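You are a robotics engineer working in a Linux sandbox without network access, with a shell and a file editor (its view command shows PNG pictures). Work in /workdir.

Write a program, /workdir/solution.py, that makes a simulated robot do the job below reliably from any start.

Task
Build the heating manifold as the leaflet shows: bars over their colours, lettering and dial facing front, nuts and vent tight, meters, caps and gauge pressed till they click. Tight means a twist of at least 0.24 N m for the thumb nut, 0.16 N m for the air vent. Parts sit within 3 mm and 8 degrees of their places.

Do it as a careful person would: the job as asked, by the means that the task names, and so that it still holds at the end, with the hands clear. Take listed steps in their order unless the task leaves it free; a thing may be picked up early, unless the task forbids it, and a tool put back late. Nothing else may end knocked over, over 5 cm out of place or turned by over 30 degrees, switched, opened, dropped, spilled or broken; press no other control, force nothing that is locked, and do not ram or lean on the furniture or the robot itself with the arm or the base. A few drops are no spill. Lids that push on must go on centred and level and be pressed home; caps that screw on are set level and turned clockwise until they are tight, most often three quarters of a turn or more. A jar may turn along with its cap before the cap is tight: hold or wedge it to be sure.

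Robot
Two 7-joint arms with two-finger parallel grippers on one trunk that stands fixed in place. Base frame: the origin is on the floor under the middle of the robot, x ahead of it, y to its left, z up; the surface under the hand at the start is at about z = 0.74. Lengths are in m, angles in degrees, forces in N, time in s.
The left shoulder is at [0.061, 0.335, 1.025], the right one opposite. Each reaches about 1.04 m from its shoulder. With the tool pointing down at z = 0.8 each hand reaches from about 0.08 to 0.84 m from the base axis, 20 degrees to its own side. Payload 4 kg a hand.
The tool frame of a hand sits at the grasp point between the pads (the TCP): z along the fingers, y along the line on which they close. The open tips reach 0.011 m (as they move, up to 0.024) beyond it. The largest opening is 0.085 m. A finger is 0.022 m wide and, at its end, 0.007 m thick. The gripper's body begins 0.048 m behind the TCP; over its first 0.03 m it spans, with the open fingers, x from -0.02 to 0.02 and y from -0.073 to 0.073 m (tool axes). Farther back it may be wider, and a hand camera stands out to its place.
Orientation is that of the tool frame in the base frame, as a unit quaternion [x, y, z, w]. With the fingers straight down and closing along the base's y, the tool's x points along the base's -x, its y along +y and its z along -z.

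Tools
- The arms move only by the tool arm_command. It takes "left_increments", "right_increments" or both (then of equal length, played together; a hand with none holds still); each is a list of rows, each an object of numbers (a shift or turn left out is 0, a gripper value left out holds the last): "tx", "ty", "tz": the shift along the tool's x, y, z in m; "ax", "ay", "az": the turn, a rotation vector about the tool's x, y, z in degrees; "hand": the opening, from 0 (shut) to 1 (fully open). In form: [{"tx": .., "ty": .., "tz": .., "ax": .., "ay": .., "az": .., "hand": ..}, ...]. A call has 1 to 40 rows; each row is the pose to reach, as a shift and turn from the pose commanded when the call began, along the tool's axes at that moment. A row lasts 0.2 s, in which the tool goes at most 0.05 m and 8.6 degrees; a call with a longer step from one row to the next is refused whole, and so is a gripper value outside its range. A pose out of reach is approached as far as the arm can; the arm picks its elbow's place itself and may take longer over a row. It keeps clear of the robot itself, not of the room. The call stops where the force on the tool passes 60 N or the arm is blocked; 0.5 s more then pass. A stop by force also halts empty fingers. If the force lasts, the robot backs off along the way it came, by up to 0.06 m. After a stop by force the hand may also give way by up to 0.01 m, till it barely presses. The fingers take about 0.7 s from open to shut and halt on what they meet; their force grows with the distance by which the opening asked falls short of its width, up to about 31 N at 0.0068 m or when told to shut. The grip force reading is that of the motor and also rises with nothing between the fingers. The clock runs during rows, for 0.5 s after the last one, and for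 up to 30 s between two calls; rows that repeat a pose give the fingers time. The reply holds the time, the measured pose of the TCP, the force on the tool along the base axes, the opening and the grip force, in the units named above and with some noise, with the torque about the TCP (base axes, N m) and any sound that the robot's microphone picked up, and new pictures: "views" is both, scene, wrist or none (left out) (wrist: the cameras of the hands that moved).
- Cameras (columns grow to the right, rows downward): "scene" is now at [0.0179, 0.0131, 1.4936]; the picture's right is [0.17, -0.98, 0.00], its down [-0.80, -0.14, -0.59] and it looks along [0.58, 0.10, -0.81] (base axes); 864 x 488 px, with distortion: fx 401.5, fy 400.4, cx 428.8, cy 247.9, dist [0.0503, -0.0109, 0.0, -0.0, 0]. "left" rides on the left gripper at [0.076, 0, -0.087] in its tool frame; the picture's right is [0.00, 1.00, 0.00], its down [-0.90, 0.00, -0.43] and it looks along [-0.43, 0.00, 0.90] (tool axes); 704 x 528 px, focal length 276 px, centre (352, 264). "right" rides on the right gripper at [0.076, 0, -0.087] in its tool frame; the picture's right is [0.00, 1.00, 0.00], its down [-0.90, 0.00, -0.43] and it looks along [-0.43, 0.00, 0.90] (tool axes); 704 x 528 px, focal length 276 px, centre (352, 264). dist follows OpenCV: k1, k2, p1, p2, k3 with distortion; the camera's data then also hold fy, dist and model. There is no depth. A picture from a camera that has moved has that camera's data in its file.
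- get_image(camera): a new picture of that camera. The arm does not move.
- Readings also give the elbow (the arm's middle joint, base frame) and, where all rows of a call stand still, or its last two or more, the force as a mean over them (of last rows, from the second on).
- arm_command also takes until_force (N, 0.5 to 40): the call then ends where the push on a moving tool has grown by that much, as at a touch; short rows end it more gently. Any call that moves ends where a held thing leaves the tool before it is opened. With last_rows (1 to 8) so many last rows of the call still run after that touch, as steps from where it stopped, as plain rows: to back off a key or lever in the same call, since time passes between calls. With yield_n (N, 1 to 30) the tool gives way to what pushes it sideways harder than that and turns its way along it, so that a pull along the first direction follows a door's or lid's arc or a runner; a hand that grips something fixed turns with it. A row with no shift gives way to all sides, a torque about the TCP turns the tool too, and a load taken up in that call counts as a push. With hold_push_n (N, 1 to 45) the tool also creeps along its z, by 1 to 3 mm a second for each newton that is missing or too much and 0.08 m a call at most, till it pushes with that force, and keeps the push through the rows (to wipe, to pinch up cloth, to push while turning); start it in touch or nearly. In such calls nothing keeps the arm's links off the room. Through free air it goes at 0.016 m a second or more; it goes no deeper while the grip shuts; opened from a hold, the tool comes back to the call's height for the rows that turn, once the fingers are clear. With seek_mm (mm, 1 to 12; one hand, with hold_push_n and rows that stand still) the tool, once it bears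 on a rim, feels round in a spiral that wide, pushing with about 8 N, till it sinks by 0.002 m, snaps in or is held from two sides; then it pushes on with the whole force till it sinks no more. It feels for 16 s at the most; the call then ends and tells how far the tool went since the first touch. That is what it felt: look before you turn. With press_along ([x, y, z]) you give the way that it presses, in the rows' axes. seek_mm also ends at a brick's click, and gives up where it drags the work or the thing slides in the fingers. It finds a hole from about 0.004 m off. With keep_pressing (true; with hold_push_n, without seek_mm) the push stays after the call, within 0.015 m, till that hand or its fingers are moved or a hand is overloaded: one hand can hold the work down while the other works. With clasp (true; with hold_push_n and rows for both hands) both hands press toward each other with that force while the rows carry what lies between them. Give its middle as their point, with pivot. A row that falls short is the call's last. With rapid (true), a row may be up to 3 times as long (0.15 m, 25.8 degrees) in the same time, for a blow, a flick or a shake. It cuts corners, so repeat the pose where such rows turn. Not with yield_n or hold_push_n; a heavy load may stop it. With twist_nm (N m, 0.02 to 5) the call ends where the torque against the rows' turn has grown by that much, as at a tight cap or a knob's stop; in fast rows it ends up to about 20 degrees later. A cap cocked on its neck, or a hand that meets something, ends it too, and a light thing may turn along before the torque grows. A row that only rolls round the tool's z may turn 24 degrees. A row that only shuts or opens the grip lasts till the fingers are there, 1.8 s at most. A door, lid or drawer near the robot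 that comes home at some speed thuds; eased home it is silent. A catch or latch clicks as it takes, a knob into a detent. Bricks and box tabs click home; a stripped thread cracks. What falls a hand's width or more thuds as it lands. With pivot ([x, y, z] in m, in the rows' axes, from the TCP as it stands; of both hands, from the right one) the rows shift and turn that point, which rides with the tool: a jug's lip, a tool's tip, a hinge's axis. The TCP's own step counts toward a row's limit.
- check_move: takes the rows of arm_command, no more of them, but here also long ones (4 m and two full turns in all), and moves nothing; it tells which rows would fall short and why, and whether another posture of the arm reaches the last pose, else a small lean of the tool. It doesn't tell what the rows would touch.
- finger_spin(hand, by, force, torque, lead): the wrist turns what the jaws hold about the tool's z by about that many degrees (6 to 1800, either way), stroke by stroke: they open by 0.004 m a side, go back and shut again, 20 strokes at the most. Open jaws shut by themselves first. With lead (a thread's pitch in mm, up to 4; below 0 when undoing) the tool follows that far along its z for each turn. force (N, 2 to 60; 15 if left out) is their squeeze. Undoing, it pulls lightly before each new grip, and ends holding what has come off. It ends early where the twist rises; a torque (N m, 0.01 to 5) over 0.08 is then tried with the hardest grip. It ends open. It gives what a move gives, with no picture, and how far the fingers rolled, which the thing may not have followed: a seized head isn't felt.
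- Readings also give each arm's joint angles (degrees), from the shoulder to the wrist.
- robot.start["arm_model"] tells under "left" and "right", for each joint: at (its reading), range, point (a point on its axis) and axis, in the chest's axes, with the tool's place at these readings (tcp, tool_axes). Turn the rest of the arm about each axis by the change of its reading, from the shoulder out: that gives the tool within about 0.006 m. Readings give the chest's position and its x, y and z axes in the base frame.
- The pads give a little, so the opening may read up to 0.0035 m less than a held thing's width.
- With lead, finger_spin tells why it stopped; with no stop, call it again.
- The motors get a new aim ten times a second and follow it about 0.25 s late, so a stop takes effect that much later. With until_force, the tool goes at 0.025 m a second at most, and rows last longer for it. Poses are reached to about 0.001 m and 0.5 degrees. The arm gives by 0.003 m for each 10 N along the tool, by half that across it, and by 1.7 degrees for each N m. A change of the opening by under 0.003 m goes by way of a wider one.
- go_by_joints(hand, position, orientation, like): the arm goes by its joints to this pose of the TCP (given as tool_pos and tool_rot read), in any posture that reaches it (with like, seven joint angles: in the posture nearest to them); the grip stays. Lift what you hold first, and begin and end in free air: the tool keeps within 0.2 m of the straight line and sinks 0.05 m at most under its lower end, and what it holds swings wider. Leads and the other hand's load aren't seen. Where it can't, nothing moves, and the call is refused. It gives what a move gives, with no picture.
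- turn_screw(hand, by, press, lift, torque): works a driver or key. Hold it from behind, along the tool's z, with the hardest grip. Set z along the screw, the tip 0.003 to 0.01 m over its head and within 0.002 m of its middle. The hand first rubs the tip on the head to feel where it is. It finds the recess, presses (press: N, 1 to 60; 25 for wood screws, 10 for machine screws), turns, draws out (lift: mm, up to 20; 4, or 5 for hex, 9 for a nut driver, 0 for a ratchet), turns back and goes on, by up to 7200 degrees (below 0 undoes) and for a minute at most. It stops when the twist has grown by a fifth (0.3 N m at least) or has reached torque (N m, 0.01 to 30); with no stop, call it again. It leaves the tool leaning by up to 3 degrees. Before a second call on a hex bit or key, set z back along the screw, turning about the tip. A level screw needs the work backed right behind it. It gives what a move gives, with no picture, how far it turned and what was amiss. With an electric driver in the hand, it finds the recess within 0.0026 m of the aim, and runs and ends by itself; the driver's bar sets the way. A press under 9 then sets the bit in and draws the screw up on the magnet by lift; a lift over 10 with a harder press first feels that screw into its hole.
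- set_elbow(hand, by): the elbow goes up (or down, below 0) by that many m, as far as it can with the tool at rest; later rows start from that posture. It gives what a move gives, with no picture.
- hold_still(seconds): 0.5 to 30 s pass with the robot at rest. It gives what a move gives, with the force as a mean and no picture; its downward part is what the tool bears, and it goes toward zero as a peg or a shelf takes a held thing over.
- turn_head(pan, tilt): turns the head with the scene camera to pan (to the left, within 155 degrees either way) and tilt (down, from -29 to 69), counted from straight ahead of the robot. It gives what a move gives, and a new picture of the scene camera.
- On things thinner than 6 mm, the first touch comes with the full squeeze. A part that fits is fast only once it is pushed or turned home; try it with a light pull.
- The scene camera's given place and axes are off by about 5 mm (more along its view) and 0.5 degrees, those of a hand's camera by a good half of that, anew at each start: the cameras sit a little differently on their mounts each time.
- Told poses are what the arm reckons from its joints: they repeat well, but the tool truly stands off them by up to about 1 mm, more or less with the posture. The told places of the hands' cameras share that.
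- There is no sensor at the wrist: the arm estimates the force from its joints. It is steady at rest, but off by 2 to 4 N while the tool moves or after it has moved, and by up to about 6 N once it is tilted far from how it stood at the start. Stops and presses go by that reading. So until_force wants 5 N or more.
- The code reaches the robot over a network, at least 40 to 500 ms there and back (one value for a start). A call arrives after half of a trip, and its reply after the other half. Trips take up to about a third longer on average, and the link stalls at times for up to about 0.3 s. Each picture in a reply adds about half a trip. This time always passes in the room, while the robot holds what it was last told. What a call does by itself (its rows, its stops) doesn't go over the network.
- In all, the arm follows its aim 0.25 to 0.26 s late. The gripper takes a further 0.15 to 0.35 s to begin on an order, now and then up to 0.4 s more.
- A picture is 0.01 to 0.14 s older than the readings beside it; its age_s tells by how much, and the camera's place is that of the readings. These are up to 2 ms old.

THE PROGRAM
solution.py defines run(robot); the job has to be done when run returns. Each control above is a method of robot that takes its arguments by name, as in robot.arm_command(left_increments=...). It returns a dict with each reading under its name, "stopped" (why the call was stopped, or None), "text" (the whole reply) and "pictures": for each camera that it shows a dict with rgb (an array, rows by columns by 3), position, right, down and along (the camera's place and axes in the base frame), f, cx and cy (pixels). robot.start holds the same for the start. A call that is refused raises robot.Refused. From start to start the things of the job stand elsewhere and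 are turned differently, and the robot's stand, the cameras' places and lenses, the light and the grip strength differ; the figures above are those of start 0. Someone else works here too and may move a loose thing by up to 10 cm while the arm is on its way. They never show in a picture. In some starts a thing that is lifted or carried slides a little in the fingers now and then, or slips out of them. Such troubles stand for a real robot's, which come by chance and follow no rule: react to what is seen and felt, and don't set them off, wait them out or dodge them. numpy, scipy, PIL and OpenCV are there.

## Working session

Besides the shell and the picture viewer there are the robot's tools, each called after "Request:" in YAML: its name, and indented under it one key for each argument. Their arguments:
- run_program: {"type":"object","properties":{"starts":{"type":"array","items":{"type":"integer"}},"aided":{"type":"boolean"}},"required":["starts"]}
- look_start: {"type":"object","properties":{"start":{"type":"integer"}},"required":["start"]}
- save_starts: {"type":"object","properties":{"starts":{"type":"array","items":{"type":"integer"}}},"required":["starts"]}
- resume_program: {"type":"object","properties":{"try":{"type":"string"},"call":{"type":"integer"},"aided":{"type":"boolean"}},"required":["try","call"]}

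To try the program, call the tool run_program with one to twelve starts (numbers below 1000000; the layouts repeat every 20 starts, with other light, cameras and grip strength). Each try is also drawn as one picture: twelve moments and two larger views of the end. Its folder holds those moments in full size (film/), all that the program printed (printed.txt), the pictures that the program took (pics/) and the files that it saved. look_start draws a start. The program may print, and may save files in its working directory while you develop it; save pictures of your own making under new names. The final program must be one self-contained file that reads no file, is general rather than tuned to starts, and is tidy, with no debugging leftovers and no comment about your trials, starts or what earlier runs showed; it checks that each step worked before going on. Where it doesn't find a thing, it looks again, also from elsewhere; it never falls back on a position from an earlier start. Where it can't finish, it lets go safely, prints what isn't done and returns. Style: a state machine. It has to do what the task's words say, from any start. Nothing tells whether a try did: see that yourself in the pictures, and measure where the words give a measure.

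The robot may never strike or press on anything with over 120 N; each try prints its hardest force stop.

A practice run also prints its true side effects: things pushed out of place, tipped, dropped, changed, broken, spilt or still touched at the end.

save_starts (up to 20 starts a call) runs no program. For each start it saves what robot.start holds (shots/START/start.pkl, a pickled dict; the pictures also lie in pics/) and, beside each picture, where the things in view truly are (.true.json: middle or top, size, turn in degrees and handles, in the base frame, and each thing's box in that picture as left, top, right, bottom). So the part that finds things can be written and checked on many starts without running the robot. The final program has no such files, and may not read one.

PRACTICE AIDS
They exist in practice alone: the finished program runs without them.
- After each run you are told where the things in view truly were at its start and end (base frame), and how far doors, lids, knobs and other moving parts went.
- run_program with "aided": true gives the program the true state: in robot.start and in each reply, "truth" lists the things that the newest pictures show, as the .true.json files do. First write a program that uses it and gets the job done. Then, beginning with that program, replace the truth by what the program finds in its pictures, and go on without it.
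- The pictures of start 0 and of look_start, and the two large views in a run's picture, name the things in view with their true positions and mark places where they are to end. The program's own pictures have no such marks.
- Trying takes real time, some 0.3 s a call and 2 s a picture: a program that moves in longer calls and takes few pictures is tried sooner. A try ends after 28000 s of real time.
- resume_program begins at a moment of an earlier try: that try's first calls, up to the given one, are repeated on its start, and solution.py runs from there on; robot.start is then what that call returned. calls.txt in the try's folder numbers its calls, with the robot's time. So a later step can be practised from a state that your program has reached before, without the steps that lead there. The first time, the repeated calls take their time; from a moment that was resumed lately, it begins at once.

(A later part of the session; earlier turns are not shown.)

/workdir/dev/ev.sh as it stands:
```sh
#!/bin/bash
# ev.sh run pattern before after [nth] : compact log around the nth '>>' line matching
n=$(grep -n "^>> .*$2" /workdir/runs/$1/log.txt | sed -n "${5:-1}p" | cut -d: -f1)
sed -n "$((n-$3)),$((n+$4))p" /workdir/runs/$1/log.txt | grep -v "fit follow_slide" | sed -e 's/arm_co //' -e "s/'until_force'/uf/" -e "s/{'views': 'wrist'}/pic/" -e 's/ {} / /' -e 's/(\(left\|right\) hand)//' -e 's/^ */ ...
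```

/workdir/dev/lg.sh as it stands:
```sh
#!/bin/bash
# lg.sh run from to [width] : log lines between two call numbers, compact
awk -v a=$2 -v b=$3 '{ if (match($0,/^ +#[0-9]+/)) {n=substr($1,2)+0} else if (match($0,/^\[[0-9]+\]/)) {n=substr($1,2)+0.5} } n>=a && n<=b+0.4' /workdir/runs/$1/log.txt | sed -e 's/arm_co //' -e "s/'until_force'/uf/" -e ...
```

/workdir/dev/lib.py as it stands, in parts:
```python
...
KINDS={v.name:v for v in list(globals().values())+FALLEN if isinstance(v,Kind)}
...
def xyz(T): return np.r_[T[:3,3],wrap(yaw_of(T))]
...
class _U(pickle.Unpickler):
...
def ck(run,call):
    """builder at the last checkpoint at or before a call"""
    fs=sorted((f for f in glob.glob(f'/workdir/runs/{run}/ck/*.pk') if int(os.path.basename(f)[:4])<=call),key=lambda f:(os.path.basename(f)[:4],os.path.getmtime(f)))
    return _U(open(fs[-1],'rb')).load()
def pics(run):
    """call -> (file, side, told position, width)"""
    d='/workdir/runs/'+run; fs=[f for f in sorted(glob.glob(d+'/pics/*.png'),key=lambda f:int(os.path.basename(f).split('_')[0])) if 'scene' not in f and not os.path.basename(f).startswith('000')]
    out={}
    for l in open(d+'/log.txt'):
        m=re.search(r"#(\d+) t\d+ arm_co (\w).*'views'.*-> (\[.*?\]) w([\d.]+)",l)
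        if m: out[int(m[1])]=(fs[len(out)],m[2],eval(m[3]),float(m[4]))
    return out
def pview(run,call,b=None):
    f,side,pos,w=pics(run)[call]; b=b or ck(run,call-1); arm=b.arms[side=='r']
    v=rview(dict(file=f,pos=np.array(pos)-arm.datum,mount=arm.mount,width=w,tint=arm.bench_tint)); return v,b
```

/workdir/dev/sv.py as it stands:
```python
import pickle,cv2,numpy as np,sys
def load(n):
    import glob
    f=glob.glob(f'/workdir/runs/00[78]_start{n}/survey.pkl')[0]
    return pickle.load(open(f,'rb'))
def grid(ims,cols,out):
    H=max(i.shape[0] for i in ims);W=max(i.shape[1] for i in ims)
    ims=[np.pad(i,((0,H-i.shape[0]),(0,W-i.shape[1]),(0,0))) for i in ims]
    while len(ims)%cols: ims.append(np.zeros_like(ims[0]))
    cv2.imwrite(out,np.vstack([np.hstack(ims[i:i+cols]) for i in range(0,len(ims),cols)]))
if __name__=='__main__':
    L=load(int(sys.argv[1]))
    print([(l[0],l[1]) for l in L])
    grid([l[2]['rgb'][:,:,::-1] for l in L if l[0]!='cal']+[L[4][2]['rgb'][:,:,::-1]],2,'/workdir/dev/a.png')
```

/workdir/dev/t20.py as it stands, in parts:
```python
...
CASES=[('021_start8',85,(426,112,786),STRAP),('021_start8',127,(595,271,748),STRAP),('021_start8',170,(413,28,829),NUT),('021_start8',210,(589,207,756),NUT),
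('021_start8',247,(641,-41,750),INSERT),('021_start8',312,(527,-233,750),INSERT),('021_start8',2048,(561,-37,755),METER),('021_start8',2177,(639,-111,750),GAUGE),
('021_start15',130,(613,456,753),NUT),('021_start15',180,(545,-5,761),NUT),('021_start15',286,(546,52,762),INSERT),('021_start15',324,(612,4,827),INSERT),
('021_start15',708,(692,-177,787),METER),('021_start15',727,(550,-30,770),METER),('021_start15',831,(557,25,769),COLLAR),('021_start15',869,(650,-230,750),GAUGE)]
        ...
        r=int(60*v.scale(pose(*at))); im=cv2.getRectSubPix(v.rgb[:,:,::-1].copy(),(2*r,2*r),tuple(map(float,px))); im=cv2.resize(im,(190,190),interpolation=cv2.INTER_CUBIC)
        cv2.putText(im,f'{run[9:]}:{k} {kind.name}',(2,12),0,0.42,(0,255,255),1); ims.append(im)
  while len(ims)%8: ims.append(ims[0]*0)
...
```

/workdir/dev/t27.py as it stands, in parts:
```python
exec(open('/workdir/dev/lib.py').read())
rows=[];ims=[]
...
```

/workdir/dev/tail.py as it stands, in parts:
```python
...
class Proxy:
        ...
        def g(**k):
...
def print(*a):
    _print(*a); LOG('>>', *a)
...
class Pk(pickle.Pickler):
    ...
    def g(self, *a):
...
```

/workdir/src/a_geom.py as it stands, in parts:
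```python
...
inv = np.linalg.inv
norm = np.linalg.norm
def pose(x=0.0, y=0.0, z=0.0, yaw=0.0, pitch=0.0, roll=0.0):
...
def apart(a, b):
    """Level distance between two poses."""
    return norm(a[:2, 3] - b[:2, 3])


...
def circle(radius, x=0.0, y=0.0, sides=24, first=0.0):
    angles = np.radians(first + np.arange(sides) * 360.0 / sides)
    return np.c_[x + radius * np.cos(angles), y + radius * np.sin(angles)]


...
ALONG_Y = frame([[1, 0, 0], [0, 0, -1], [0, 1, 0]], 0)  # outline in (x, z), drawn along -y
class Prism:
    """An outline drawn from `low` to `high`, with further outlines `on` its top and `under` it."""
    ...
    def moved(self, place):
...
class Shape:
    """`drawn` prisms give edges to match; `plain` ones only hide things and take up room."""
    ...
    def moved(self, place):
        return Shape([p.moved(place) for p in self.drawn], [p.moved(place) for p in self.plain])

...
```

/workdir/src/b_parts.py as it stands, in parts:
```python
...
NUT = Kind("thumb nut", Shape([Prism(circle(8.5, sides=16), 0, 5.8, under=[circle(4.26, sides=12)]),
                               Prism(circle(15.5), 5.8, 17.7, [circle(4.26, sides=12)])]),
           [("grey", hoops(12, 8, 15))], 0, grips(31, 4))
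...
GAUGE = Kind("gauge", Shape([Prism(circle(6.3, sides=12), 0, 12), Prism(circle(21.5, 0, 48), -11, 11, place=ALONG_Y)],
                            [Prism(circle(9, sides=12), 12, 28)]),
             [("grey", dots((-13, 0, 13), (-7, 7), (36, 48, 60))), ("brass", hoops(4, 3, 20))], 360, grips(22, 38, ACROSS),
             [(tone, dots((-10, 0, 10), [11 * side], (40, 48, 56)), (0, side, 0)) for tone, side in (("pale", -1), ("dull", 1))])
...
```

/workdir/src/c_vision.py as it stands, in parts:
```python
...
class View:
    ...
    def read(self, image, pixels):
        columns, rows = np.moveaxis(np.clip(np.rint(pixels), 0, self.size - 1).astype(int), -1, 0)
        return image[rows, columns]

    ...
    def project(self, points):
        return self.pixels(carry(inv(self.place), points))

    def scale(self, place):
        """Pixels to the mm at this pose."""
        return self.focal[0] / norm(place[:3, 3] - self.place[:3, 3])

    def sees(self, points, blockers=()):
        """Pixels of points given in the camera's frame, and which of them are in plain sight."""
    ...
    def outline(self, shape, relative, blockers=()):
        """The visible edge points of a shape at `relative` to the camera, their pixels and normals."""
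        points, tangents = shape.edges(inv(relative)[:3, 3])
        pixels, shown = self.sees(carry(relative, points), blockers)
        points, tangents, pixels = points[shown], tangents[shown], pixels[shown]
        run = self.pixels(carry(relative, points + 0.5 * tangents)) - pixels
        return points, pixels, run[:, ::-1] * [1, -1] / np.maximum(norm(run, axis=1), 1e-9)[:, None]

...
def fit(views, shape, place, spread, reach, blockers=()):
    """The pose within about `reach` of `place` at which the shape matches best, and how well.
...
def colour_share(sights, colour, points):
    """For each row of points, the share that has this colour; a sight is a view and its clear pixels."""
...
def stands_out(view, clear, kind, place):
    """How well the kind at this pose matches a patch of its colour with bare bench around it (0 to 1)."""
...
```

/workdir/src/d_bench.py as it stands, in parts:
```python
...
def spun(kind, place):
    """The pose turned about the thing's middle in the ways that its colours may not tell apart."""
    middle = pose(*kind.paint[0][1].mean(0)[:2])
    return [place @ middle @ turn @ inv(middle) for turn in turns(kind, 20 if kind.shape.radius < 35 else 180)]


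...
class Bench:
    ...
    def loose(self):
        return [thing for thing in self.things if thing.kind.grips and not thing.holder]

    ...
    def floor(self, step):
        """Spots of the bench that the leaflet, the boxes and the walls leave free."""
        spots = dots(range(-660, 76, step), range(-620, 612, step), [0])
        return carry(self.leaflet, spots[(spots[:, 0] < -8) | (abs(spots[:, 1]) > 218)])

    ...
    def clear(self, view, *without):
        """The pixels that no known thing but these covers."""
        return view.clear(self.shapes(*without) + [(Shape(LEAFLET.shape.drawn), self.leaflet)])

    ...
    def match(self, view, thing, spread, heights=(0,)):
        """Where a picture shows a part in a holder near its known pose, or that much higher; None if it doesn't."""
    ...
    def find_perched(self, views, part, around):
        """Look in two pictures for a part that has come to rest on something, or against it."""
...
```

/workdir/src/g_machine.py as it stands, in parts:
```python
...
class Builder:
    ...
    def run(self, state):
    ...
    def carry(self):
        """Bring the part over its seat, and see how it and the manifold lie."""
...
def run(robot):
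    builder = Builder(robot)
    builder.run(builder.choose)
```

View /tmp/a.png

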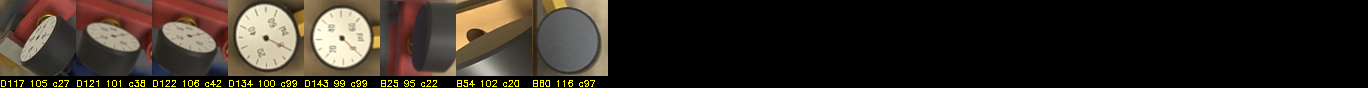

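```bash
cd /workdir; cat > dev/evs.sh <<'E'
#!/bin/bash
# evs.sh run pattern before after [nth] : only plans, pictures, messages
bash /workdir/dev/ev.sh "$1" "$2" $3 $4 ${5:-1} 125 | grep -v "^#[0-9]* t[0-9]* . n[0-9]* \[\|^#.*set_el\|choose\|^fit\|^lacking \[\] missing \[\]\|n1 pic\|^\[[0-9]*\] \(grasp\|recover\|release\|inspect\|carry\|seat\|approach\)" | sed -e 's/ F\[.*\] g[0-9]*//' -e 's/leaflet.*//' -e 's/; the commanded.*//' -e 's/ t[0-9]* / /' -e 's/hand yaw //' | awk '!(/^plan/ && $0==last){print} /^plan/{last=$0}'
E
bash dev/evs.sh 023_start202 "nut 2: stopped" 2 105; echo; bash dev/evs.sh 023_start215 "strap 2: stopped" 12 115
```

```text
#151 l n12 pic [618.8,124.6,852.9] w0.0 @ 9 : the held thing left the tool  
>> thumb nut 2: stopped in row 9 : the held thing left the tool
[154] search thumb nut 2
#155 l n3 pic [618,129,901.4] w85.2   
#156 l n16 pic [618.3,129.7,900.9] w85.2   
plan thumb nut 2 left thumb nut on its side [564,4.3,753.1,-66,11.8] 114 lean -12 RELAY thumb nut on its side[460,60
#157 l n11 pic [558.1,19.5,832.9] w85.2   
match thumb nut on its side None
#158 l n3 pic [557.5,19.5,881.3] w85.2   
match thumb nut on its side None
>> thumb nut 2: the thumb nut on its side is not where it was
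[158] search thumb nut 2
#159 l n6 pic [564.5,4,901] w85.2   
#160 l n16 pic [563.8,4.6,900.4] w85.2   
lacking ['thumb nut'] missing [] 
[160] search thumb nut 2
#162 r n16 pic [625.6,-53.2,899.8] w85.2   
#163 r n16 pic [626.3,-52.1,901.3] w85.2   
lacking ['thumb nut'] missing [] 
[163] search thumb nut 2
#165 r n15 pic [596.4,-94.2,899.9] w85.2   
#166 r n16 pic [595.2,-92.9,900.9] w85.2   
lacking ['thumb nut'] missing [] 
[166] search thumb nut 2
#167 r n16 pic [516.9,-102,900.7] w85.2   
#168 r n17 pic [516.4,-101.2,899.8] w85.2   
lacking ['thumb nut'] missing [] 
[168] search thumb nut 2
#170 l n10 pic [596.3,145.4,899.5] w85.2   
#171 l n16 pic [595.3,146.2,901.3] w85.2   
thumb nut [567.3,266.6,740,-0,0]
plan thumb nut 2 left thumb nut [567.3,266.6,740,-0,0] 165 lean -10  
#173 l n20 pic [557.1,269.7,808.9] w85.2   
plan thumb nut 2 left thumb nut [567.9,267.1,740,-0,0] 165 lean -10  
#176 l n5 {uf: 12} [564.2,268.7,769.9] w44.4   
#179 l n10 pic [681.4,-25.7,897.5] w31.9   
#181 l n10 {uf: 8} [681.8,-22.6,865.9] w31.9 @ 9 : TOUCH  
#182 l n5 {'hold_push_n': 12,'seek_mm': 4,'press_along': [-0.17,0,0.99],'views': 'wrist'} [680.8,-22,858.9] w31.9 F[-0.1
match thumb nut [-1.5,-1,-0.4,0]
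[186] regrip thumb nut 2
#188 r n17 pic [684.8,-24.9,893.3] w85.2   
match thumb nut [-0.8,2.2,0,0]
#191 r n5 {uf: 12} [684.6,-23.4,856.7] w40.0   
plan thumb nut 2 right thumb nut [684.2,-23.1,828.8,26.1,0] 206 lean 0  
[192] tighten thumb nut 2

plan strap 2 left strap [526,539.1,740,151.1,0] 151 lean 0  
#86 l n14 pic [526.2,538.8,805.4] w85.3   
plan strap 2 left strap [526.3,538.6,740,151.3,0] 151 lean -0  
#89 l n5 {uf: 12} [526.7,539.2,767.6] w32.8   
#92 l n18 pic [538.7,316.4,827.7] w0.0 @ 8 : the held thing left the tool  
>> strap 2: stopped in row 8 : the held thing left the tool
[95] search strap 2
#96 l n4 pic [537.9,319.2,900.7] w85.3   
#97 l n16 pic [538.6,319.2,901] w85.3   
plan strap 2 left strap on its side [516.6,425.3,740.1,147.8,7.9] 148 lean 0 RELAY strap on its side[350,120,740,150
#98 l n15 pic [511.6,417.1,809.2] w85.3   
match strap on its side [-0.8,-0.2,-0,-0.1]
plan strap 2 left strap on its side [517.4,425.1,740.2,147.7,7.9] 148 lean 0 RELAY strap on its side[350,120,740,150
#101 l n5 {uf: 12} [515.6,420.3,781.5] w22.9 @ 5 : TOUCH  
>> strap 2: the fingers met something
plan strap 2 left strap on its side [517.4,425.1,740.2,147.7,7.9] 148 lean 0 RELAY strap on its side[350,0,740,120,0
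#106 l n2 pic [487.5,433.1,810.1] w84.7   
match strap on its side None
#107 l n3 pic [487.2,433.8,860.4] w84.7   
match strap on its side None
>> strap 2: the strap on its side is not where it was
[107] search strap 2
#108 l n10 pic [518,425,900.4] w84.7   
#110 l n16 pic [517,424.5,900.8] w84.7   
lacking ['strap'] missing [] 
[110] search strap 2
#111 l n17 pic [555.3,499.3,901.4] w84.7   
#113 l n17 pic [555.4,498.5,900.3] w84.7   
strap on its side [462.6,478.7,740,145.3,0]
plan strap 2 left strap on its side [462.6,478.7,740,145.3,0] 145 lean -0 RELAY strap[350,270,740,120,0] 
#114 l n11 pic [462.4,478.7,810.4] w84.7   
plan strap 2 left strap on its side [463,478.3,740,145.3,0] 145 lean 0 RELAY strap[350,270,740,120,0] 
#117 l n4 {uf: 12} [462.9,478.5,777.1] w16.5   
[119] set_down strap 2
#120 l n14 pic [360.5,277.5,794.8] w9.9   
#122 l n4 {uf: 8} [361.4,277.2,771.2] w9.9   
plan strap 2 left strap [350,270,740,120,0] 120 lean 10  
#127 l n9 pic [355.1,260.8,807.8] w84.7   
plan strap 2 left strap [348.4,268.9,740,120,0] 120 lean 10  
#130 l n5 {uf: 12} [349.8,265.7,769.6] w32.8   
#133 l n12 pic [564.2,-76.1,883.2] w20.0   
#135 l n14 {uf: 8} [563.5,-75.5,835.8] w20.0   
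match strap [-0.3,-0,0.2,0.1]
plan thumb nut 1 left thumb nut [521.2,368.2,740,0,0] 180 lean 0  
#140 l n16 pic [522.7,368,805.9] w85.3   
plan thumb nut 1 left thumb nut [520.2,367.1,740,0,0] 180 lean 0  
#143 l n5 {uf: 12} [519.7,367.2,768.5] w44.4   
#146 l n7 pic [554.2,173.6,896.6] w31.6   
```

```bash
cd /workdir; cat > dev/crop.py <<'E'
"""crop.py size  run:call:x,y,z[:r] ... -> /tmp/a.png, with the planned thing drawn"""
exec(open('/workdir/dev/lib.py').read())
ims=[]; S=int(sys.argv[1])
for a in sys.argv[2:]:
    run,k,at,*r=a.split(':'); k=int(k); at=eval(at); v,B=pview(run,k); px=v.project(np.array(at,float)); r=int(float((r or [60])[0])*v.scale(pose(*at)))
    im=cv2.resize(cv2.getRectSubPix(v.rgb[:,:,::-1].copy(),(2*r,2*r),tuple(map(float,px))),(S,S),interpolation=cv2.INTER_CUBIC)
    for t in ck(run,k).bench.things:
        if t.kind.grips and t.holder in (None,t) and t.kind.shape.drawn:
            for u in (v.outline(t.kind.shape,inv(v.place)@t.place)[1][::2]-px)*S/(2*r)+S/2: cv2.circle(im,tuple(np.round(u*16).astype(int)),8,(0,255,0),-1,cv2.LINE_AA,4)
    cv2.putText(im,f'{run[9:]}:{k}',(2,12),0,0.45,(0,255,255),1); ims.append(im)
n=1500//S
while len(ims)>n and len(ims)%n: ims.append(ims[0]*0)
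cv2.imwrite('/tmp/a.png',np.vstack([np.hstack(ims[i:i+n]) for i in range(0,len(ims),n)]))
E
python3 dev/crop.py 250 023_start202:156:564,4,760 023_start215:97:517,425,750:110 023_start215:98:517,425,750:90 023_start215:105:500,440,750:110 023_start215:106:500,440,750:110 023_start215:110:490,450,750:110; bash dev/lg.sh 023_start215 98 105 140 | grep "^#"
```

```text
#98 t234 l n15 pic -> [511.6,417.1,809.2] w85.3 F[-0.6,1.2,-0.1] g0 T-0.04 j3,7 19,49   
#99 t236 l n1 -> [511.5,417,809.7] w22.9 F[-0.9,0.9,-0.3] g0 T-0.04 j3,7 19,49   
#100 t237 l n2 -> [513.5,419.8,789.8] w22.9 F[0.2,0.1,-0.5] g0 T-0.04 j3,7 18,49   
#101 t239 l n5 {uf: 12} -> [515.6,420.3,781.5] w22.9 F[-0.6,0.5,2] g0 T-0.07 j3,7 18,49 @ 5 : TOUCH  
#102 t240 l n1 -> [514.9,420.3,781.5] w22.9 F[0,0.2,2.1] g0 T-0.1 j3,7 18,49   
#103 t241 l n4 -> [513.6,417.2,799.1] w22.9 F[-0.5,0.9,-1.2] g0 T-0.19 j3,7 18,48   
#104 t243 l n4 -> [513.1,417.2,817.7] w22.9 F[-0.1,1.3,-1.3] g0 T0.04 j3,7 19,48   
#105 t244 l n1 pic -> [513,417.3,817.6] w84.7 F[-0.2,0.9,-1.3] g0 T0.04 j3,7 19,48   
```

View /tmp/a.png

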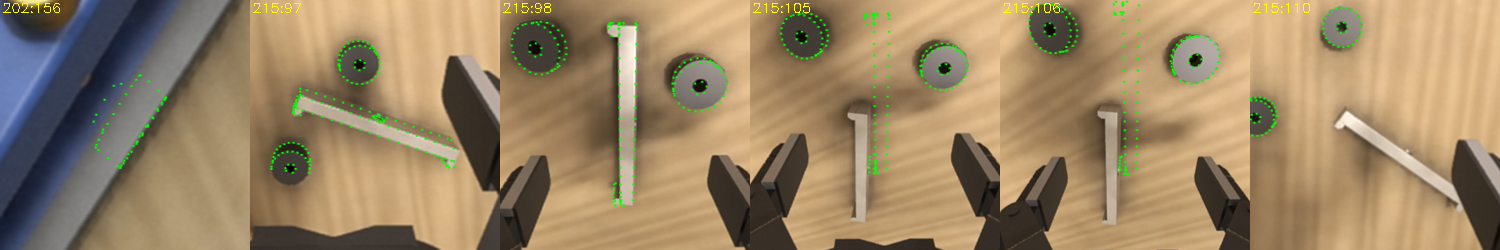

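```bash
cd /workdir; cat > /tmp/x.py <<'E'
exec(open('/workdir/dev/t20.py').read().split("if __name__")[0])
side=KINDS['strap on its side']
for k in (96,97,98):
    v,B=pview('023_start215',k); b=B.bench; b.things=[t for t in b.things if t.kind is not side]; clear=b.clear(v,*b.loose())
    p,q=fit([v],side.shape,pose(517,425,740,147.8),(3,3,0,10),4); pts=carry(p,side.paint[0][1])[None]
    print(k,xyz(p),'q %.2f'%q,'so %.2f'%stands_out(v,clear,side,p),{c:colour_share([(v,clear)],c,pts)[0].round(2) for c in ('grey','bench','wood','glass')},v.sees(carry(inv(v.place)@p,side.shape.skin[::3]))[1].mean())
    logs=np.log(cv2.GaussianBlur(np.float32(v.rgb),(0,0),0.7)+4); t=logs[...,::2]-logs[...,1:2]-v.bench_tint; print(np.percentile(v.read(t,v.project(pts[0])),(10,50,90),axis=0).T.round(2))
_bf=best_fit; Q=[]
def best_fit(*a):
    r=_bf(*a); Q.append(r); return r
cases=[(r,c,at,kd,None) for r,c,at,kd in [CASES[i] for i in (2,9,10,12,14)]]+[('023_start202',154,(564,4,753),NUT,(155,156))]
for run,call,at,kind,ks in cases:
    P=pics(run); B=ck(run,call); b=B.bench; b.astray={kind}; L=[]; Q.clear()
    b.things=[t for t in b.things if not (t.kind.part is kind and apart(t.place,pose(*at))<40 and not t.holder)]
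    for k in ks or [k for k in sorted(P) if call<k<call+26]:
        v,_=pview(run,k,B); px,sh=v.sees(carry(inv(v.place),[at]))
        if ks or sh[0] and (px[0]>30).all() and (px[0]<v.size-30).all(): L.append((norm(v.place[:2,3]-at[:2])+0.3*v.place[2,3],k,v))
    L=sorted(L,key=lambda e:e[0]); n=len(b.things)
    b.find_perched([v for _,k,v in L[:2]],kind,np.array(at)+[20,-30,0] if not ks else np.array([618,129,0]))
    print(run,kind.name,[('%.2f'%q,xyz(p)[:3].round().tolist()) for p,q in sorted(Q,key=lambda r:-r[1])[:4]],[round(q,2) for p,q in Q for t in b.things[n:] if apart(p,t.place)<0.01],flush=True)
E
timeout 550 python3 /tmp/x.py
```

```text
96 [515.18 422.98 740.   147.66] q 0.65 so 0.66 {'grey': np.float64(0.57), 'bench': np.float64(0.26), 'wood': np.float64(0.0), 'glass': np.float64(0.68)} 0.5765765765765766
[[-0.09 -0.06 -0.01]
 [ 0.06  0.13  0.15]]
97 [515.05 423.3  740.   147.65] q 0.71 so 0.65 {'grey': np.float64(0.65), 'bench': np.float64(0.35), 'wood': np.float64(0.0), 'glass': np.float64(0.71)} 0.963963963963964
[[-0.1  -0.08  0.01]
 [ 0.01  0.14  0.17]]
98 [515.74 422.91 740.   147.75] q 0.63 so 1.00 {'grey': np.float64(1.0), 'bench': np.float64(0.0), 'wood': np.float64(0.0), 'glass': np.float64(1.0)} 1.0
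[[-0.12 -0.1  -0.08]
 [ 0.14  0.17  0.2 ]]
021_start8 thumb nut [('0.85', [396.0, 49.0, 752.0]), ('0.79', [414.0, 29.0, 819.0]), ('0.77', [450.0, 66.0, 813.0]), ('0.75', [396.0, 51.0, 753.0])] [np.float32(0.79)]
021_start15 thumb nut [('0.75', [545.0, -6.0, 751.0]), ('0.59', [545.0, -6.0, 755.0]), ('0.55', [546.0, -5.0, 750.0]), ('0.53', [621.0, 91.0, 813.0])] [np.float32(0.75)]
021_start15 insert [('0.87', [541.0, 53.0, 750.0]), ('0.69', [545.0, 53.0, 751.0]), ('0.52', [597.0, 118.0, 823.0]), ('0.50', [512.0, 126.0, 823.0])] [np.float32(0.87)]
021_start15 meter [('0.72', [693.0, -177.0, 758.0]), ('0.46', [800.0, -90.0, 758.0]), ('0.44', [570.0, -92.0, 741.0]), ('0.43', [567.0, -94.0, 751.0])] [np.float32(0.72)]
021_start15 collar [('0.79', [557.0, 26.0, 752.0]), ('0.45', [523.0, 54.0, 812.0]), ('0.42', [534.0, 24.0, 751.0]), ('0.41', [520.0, -1.0, 813.0])] [np.float32(0.79)]
023_start202 thumb nut [('0.58', [633.0, 35.0, 752.0]), ('0.52', [563.0, 3.0, 752.0]), ('0.50', [588.0, 15.0, 753.0]), ('0.47', [613.0, 25.0, 753.0])] [np.float32(0.58)]
```

```bash
cd /workdir; cat > /tmp/x.py <<'E'
exec(open('/workdir/dev/lib.py').read())
side=KINDS['strap on its side']
def chans(v):
    logs=np.log(cv2.GaussianBlur(np.float32(v.rgb),(0,0),0.7)+4); t=logs[...,::2]-logs[...,1:2]-v.bench_tint
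    return t[...,0],t[...,1],v.lab[...,0]/np.median(v.lab[...,0][v.colours['bench']])
for k in (96,97,110):
    v,B=pview('023_start215',k); p=pose(515.2,423,740,147.7) if k<100 else pose(462.6,478.7,740,145.3); r,b,l=chans(v)
    px,sh=v.sees(carry(inv(v.place)@p,side.paint[0][1])); px=px[sh]
    print(k,' '.join('%d,%d,%d'%(100*x,100*y,100*z) for x,y,z in zip(*(v.read(c,px) for c in (r,b,l))) if y<0.11))
for d in sorted(glob.glob('/workdir/runs/023_*')):
    run=os.path.basename(d); out=[]
    for k in sorted(pics(run))[14:40:5]:
        v,B=pview(run,k); r,b,l=chans(v); be=B.bench; sp=be.floor(4); px=v.project(sp); px=px[v.read(be.clear(v),px)&(norm(sp-v.place[:3,3],axis=1)<450)&(sp[:,0]>300)&(abs(sp[:,1])<450)]
        if len(px)>100:
            r,b,l=(v.read(c,px) for c in (r,b,l)); out.append((np.percentile(b-r,97),np.percentile(l,99),((b-r>0.1)&(l>1.15)).mean()*100,100*(1-v.read(v.colours['bench'],px).mean())))
    print(run,np.max(out,0))
E
timeout 550 python3 /tmp/x.py
```

```text
96 1,-1,45 0,2,49 -3,6,56 -1,5,53 -4,7,57
97 0,3,55 0,1,54 0,2,56 0,2,54 0,3,44 -4,10,83 0,3,66 1,1,64 1,0,66 1,-1,65
110 0,3,67 -3,9,76 -2,7,78 -3,8,80 -2,6,75
023_start200 [0.33 1.44 4.93 7.55]
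023_start202 [0.25 1.24 0.87 6.17]
023_start203 [0.21 1.44 0.   7.33]
023_start206 [0.31 1.61 4.54 5.48]
023_start207 [0.04 1.5  0.9  4.62]
023_start208 [0.03 1.19 0.01 1.58]
023_start209 [0.28 1.25 2.57 5.21]
023_start211 [0.22 1.38 2.9  3.77]
023_start212 [ 0.41  1.54  3.96 11.16]
023_start214 [0.29 1.52 2.88 7.57]
023_start215 [0.06 1.24 2.13 2.8 ]
023_start219 [0.23 1.29 0.33 9.73]
```

```bash
cd /workdir; bash dev/evs.sh 023_start219 "air vent: stopped" 12 120 | cut -c1-110; echo; bash dev/evs.sh 023_start219 "meter 2: the meter" 10 22| cut -c1-110
```

```text
#290 r n15 pic [659.1,-516.2,857.1] w85.1   
match air vent [0.4,-0.1,-0,0]
plan air vent right air vent [659.5,-515.8,745,-92.4,0] 163 lean 0  
#293 r n9 {uf: 12} [659.8,-516.3,799.5] w43.7   
#296 r n14 pic [627.7,-345.1,855] w0.0 @ 8 : the held thing left the tool  
>> air vent: stopped in row 8 : the held thing left the tool
[299] search air vent
#300 r n3 pic [627.6,-348.4,899.9] w85.1   
match air vent None
#301 r n16 pic [629.1,-348.2,899.9] w85.1   
match air vent None
plan air vent right air vent on its side [647.9,-439.2,757.2,-82.5,0.6] 97 lean -0 RELAY air vent on its side[
#303 r n7 pic [648.7,-439.1,834.2] w85.1   
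match air vent on its side [-0,0,0,3.7]
plan air vent right air vent on its side [648,-439.2,757.2,-78.8,0.6] 101 lean -0 RELAY air vent on its side[4
#306 r n7 {uf: 12} [648.2,-438.8,783.6] w43.9   
[308] set_down air vent
#309 r n19 pic [457.8,109.3,790.1] w30.4   
#311 r n4 {uf: 8} [459.7,110.1,766.8] w30.4   
plan air vent right air vent on its side [460,110,740,0,0] 360 lean 45 RELAY air vent[460,110,740,-30,0] 
#317 r n13 pic [410.1,110.3,804.4] w84.9   
plan air vent right air vent on its side [460,111,740,2.5,0] 363 lean 45 RELAY air vent[460,110,740,-30,0] 
#320 r n8 {uf: 12} [446.6,110.8,768.3] w43.9   
[322] set_down air vent
#324 r n20 pic [452,109.1,796.3] w0.0 @ 10 : the held thing left the tool  
>> air vent: stopped in row 10 : the held thing left the tool
[328] search air vent
#333 l n9 pic [451.7,109.7,898.6] w84.9   
match air vent None
air vent on its side [451.2,118.4,740,2.3,0]
plan air vent right air vent on its side [451.2,118.4,740,2.3,0] 362 lean 45 RELAY air vent[460,110,740,-30,0]
#338 r n13 pic [401.5,116.1,806.1] w85.1   
plan air vent right air vent on its side [452.4,119.6,740,5.7,0] 366 lean 45 RELAY air vent[460,110,740,-30,0]
#341 r n8 {uf: 12} [438.6,118.9,768] w43.9   
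[343] set_down air vent
#345 r n20 pic [471.7,102.7,817] w30.8   
#347 r n5 {uf: 8} [470.5,103.2,792] w30.8   
plan air vent left air vent [460,110,740,-30,0] 150 lean 0  
#356 l n12 pic [459.9,111.5,851.1] w84.9   
plan air vent left air vent [460.7,108.4,740,-30,0] 150 lean 0  
#359 l n9 {uf: 12} [460.6,108,793.6] w44.9   
#362 l n8 pic [583.9,-101.5,907.8] w30.8   
#364 l n8 {uf: 8} [583.8,-103,873] w30.8   

match meter [0.7,-1.2,-1.8,-1.1]
plan meter 2 right meter [728.6,-398.3,745,-62.4,0] 178 lean 0  
#428 r n15 pic [729.2,-397.7,852.9] w85.1   
match meter None
#429 r n3 pic [728.6,-398.4,904.9] w85.1   
match meter None
>> meter 2: the meter is not where it was
[429] search meter 2
#430 r n4 pic [727.7,-397.1,909.2] w85.1   
match meter None
match meter [-0.2,-0.1,-0,12.2]
plan meter 2 right meter [711.4,-389.8,745,-56.4,0] 184 lean 0  
#431 r n4 pic [712,-390.7,855] w85.1   
match meter [-0.2,0.4,-0,-0.7]
plan meter 2 right meter [711.6,-389.4,745,-57.1,0] 183 lean -0  
#434 r n10 {uf: 12} [711.7,-389.6,792.7] w29.2   
#437 r n12 pic [451.6,-145.1,896.6] w15.6   
```

```bash
cd /workdir; cat > /tmp/x.py <<'E'
exec(open('/workdir/dev/lib.py').read())
import collections
H=collections.defaultdict(list); X=collections.defaultdict(list)
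for d in sorted(glob.glob('/workdir/runs/023_*')):
    fs=sorted(glob.glob(d+'/ck/*.pk'),key=os.path.getmtime)
    for f,g in zip(fs,fs[1:]):
        if f.endswith('_seat.pk') and g.endswith(('release.pk','press.pk')):
            A=_U(open(f,'rb')).load(); B=_U(open(g,'rb')).load()
            H[A.job.kind.name].append(((B.arm.tool@A.held-B.plan.goal)[2,3],int(os.path.basename(g)[:4])-int(os.path.basename(f)[:4])>2))
for k,v in H.items(): print(k,'seeks',sum(s for h,s in v),'/',len(v),np.round(np.sort([h for h,s in v])[[0,1,len(v)//2,-4,-3,-2,-1]],1))
M=collections.defaultdict(list)
for d in sorted(glob.glob('/workdir/runs/023_*')):
    L=open(d+'/log.txt').read().split('\n')
    for a,b in zip(L,L[1:]):
        if re.match(r'\[\d+\] inspect',a) and 'match' in b and 'None' not in b:
            m=re.match(r'\s+match (.*) (\[.*\])',b); M[m[1]].append(eval(m[2]))
for k,v in M.items(): v=np.array(v); print(k,len(v),'xy',np.sort(norm(v[:,:2],axis=1))[-3:].round(1),'z',np.sort(v[:,2])[[0,1,len(v)//2,-3,-2,-1]],'yaw',np.sort(abs(v[:,3]))[-2:])
E
timeout 550 python3 /tmp/x.py; bash dev/lg.sh 023_start207 84 84 100 | head -3
```

```text
red bar seeks 0 / 12 [-1.  -0.5  0.4  0.4  0.4  0.6  0.9]
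blue bar seeks 0 / 12 [-1.  -0.8 -0.1  0.2  0.2  0.2  0.4]
strap seeks 2 / 24 [-1.  -0.8 -0.1  0.4  0.7  2.8  4.4]
thumb nut seeks 10 / 24 [-1.  -1.  -0.1  0.4  0.6  0.7  1.2]
insert seeks 2 / 36 [-1.9 -1.7  0.4  2.5  2.6  3.2  3.4]
cap seeks 5 / 36 [1.  1.  2.3 2.8 2.9 3.4 3.5]
air vent seeks 1 / 12 [0.  0.2 1.3 1.3 1.4 1.5 1.9]
meter seeks 7 / 36 [-4.1 -3.1  0.4  1.3  1.3  2.   2.1]
collar seeks 0 / 36 [0.2 0.3 1.3 1.8 1.8 2.  2. ]
gauge seeks 4 / 11 [-5.4 -4.9  2.6  3.5  3.6  3.9  4.4]
red bar 12 xy [0.7 1.  1.4] z [-0.9 -0.8 -0.4 -0.1 -0.1 -0. ] yaw [0.2 0.2]
blue bar 12 xy [0.9 1.  1.2] z [-1.4 -1.  -0.5 -0.3 -0.3 -0.2] yaw [0.2 0.2]
strap 24 xy [1.2 1.2 1.2] z [-1.4 -1.3 -0.4  0.3  0.8  0.8] yaw [0.3 0.5]
thumb nut 48 xy [1.2 1.8 1.9] z [-1.1 -1.  -0.1  1.   1.8  2.7] yaw [0. 0.]
insert 36 xy [1.3 1.4 3. ] z [-3.4 -2.6 -0.7  0.6  1.3 13.9] yaw [4.2 6.9]
cap 36 xy [1.2 1.3 1.3] z [-1.  -0.8 -0.1  1.5  1.9  2.4] yaw [0. 0.]
air vent 25 xy [3.3 3.6 4.3] z [-0.2 -0.2  1.4  6.   6.8 12.1] yaw [0. 0.]
meter 36 xy [1.2 1.3 1.4] z [-2.8 -2.1 -1.4 -0.2 -0.   0.2] yaw [21.4 21.7]
collar 36 xy [1.1 1.3 1.7] z [-0.5 -0.2  0.5  1.5  1.6  1.9] yaw [0. 0.]
gauge 12 xy [2.1 2.4 2.6] z [-1.  -0.8  0.5  1.1  2.5  4.4] yaw [1.1 1.5]
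#84 t220 l n1 pic -> [424.2,-7.4,872.5] w85.3 F[0.3,1.2,-0.2] g0 T-0.13 j3,7 1,-30   
```

```bash
cd /workdir; cat > /tmp/x.py <<'E'
exec(open('/workdir/dev/lib.py').read())
ims=[]
for run,k in (('023_start207',499),('023_start207',500),('023_start207',489),('023_start206',0),('023_start208',0)):
    if not k: k=[c for c in pics(run) if ck(run,c-1).job and ck(run,c-1).job.name=='gauge'][0]
    v,B=pview(run,k); t=[t for t in ck(run,500 if k==499 else k).bench.things if t.kind.part is GAUGE] or [B.plan.thing]; t=t[0]
    c=carry(t.place@(t.kind.rest if t.kind.rest is not None else pose()),[0,0,36]); px=v.project(c); r=int(45*v.scale(pose(*c)))
    im=cv2.resize(cv2.getRectSubPix(v.rgb[:,:,::-1].copy(),(2*r,2*r),tuple(map(float,px))),(300,300),interpolation=cv2.INTER_CUBIC)
    sh=Shape([Prism(circle(6.3, sides=12), 0, 12), Prism(circle(23, 0, 48), -11, 11, place=ALONG_Y),Prism(circle(7.5, sides=12), 12, 26)]).moved(t.kind.rest if t.kind.rest is not None else pose())
    pl,q=best_fit([v],sh,spun(t.kind,t.place) if t.kind is not GAUGE else [t.place],(3,3,0,10),4); print(k,xyz(pl),q,fit([v],t.kind.shape,pl,(3,3,0,10),4)[1])
    for u in (v.outline(sh,inv(v.place)@pl)[1]-px)*300/(2*r)+150: cv2.circle(im,tuple(np.round(u*16).astype(int)),10,(0,255,0),-1,cv2.LINE_AA,4)
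    ims.append(im)
cv2.imwrite('/tmp/a.png',np.hstack(ims))
E
python3 /tmp/x.py
```

```text
499 [ 667.36 -281.15  740.    -65.56] 0.7391137 0.5127992
500 [ 667.78 -282.12  740.    -62.01] 0.7597988 0.54310256
489 [ 781.93 -354.83  745.    -89.52] 0.7211259 0.7335928
422 [ 736.67 -383.8   745.    -94.16] 0.7870154 0.6811834
442 [ 782.15 -405.29  745.    -89.97] 0.80803424 0.7392884
```

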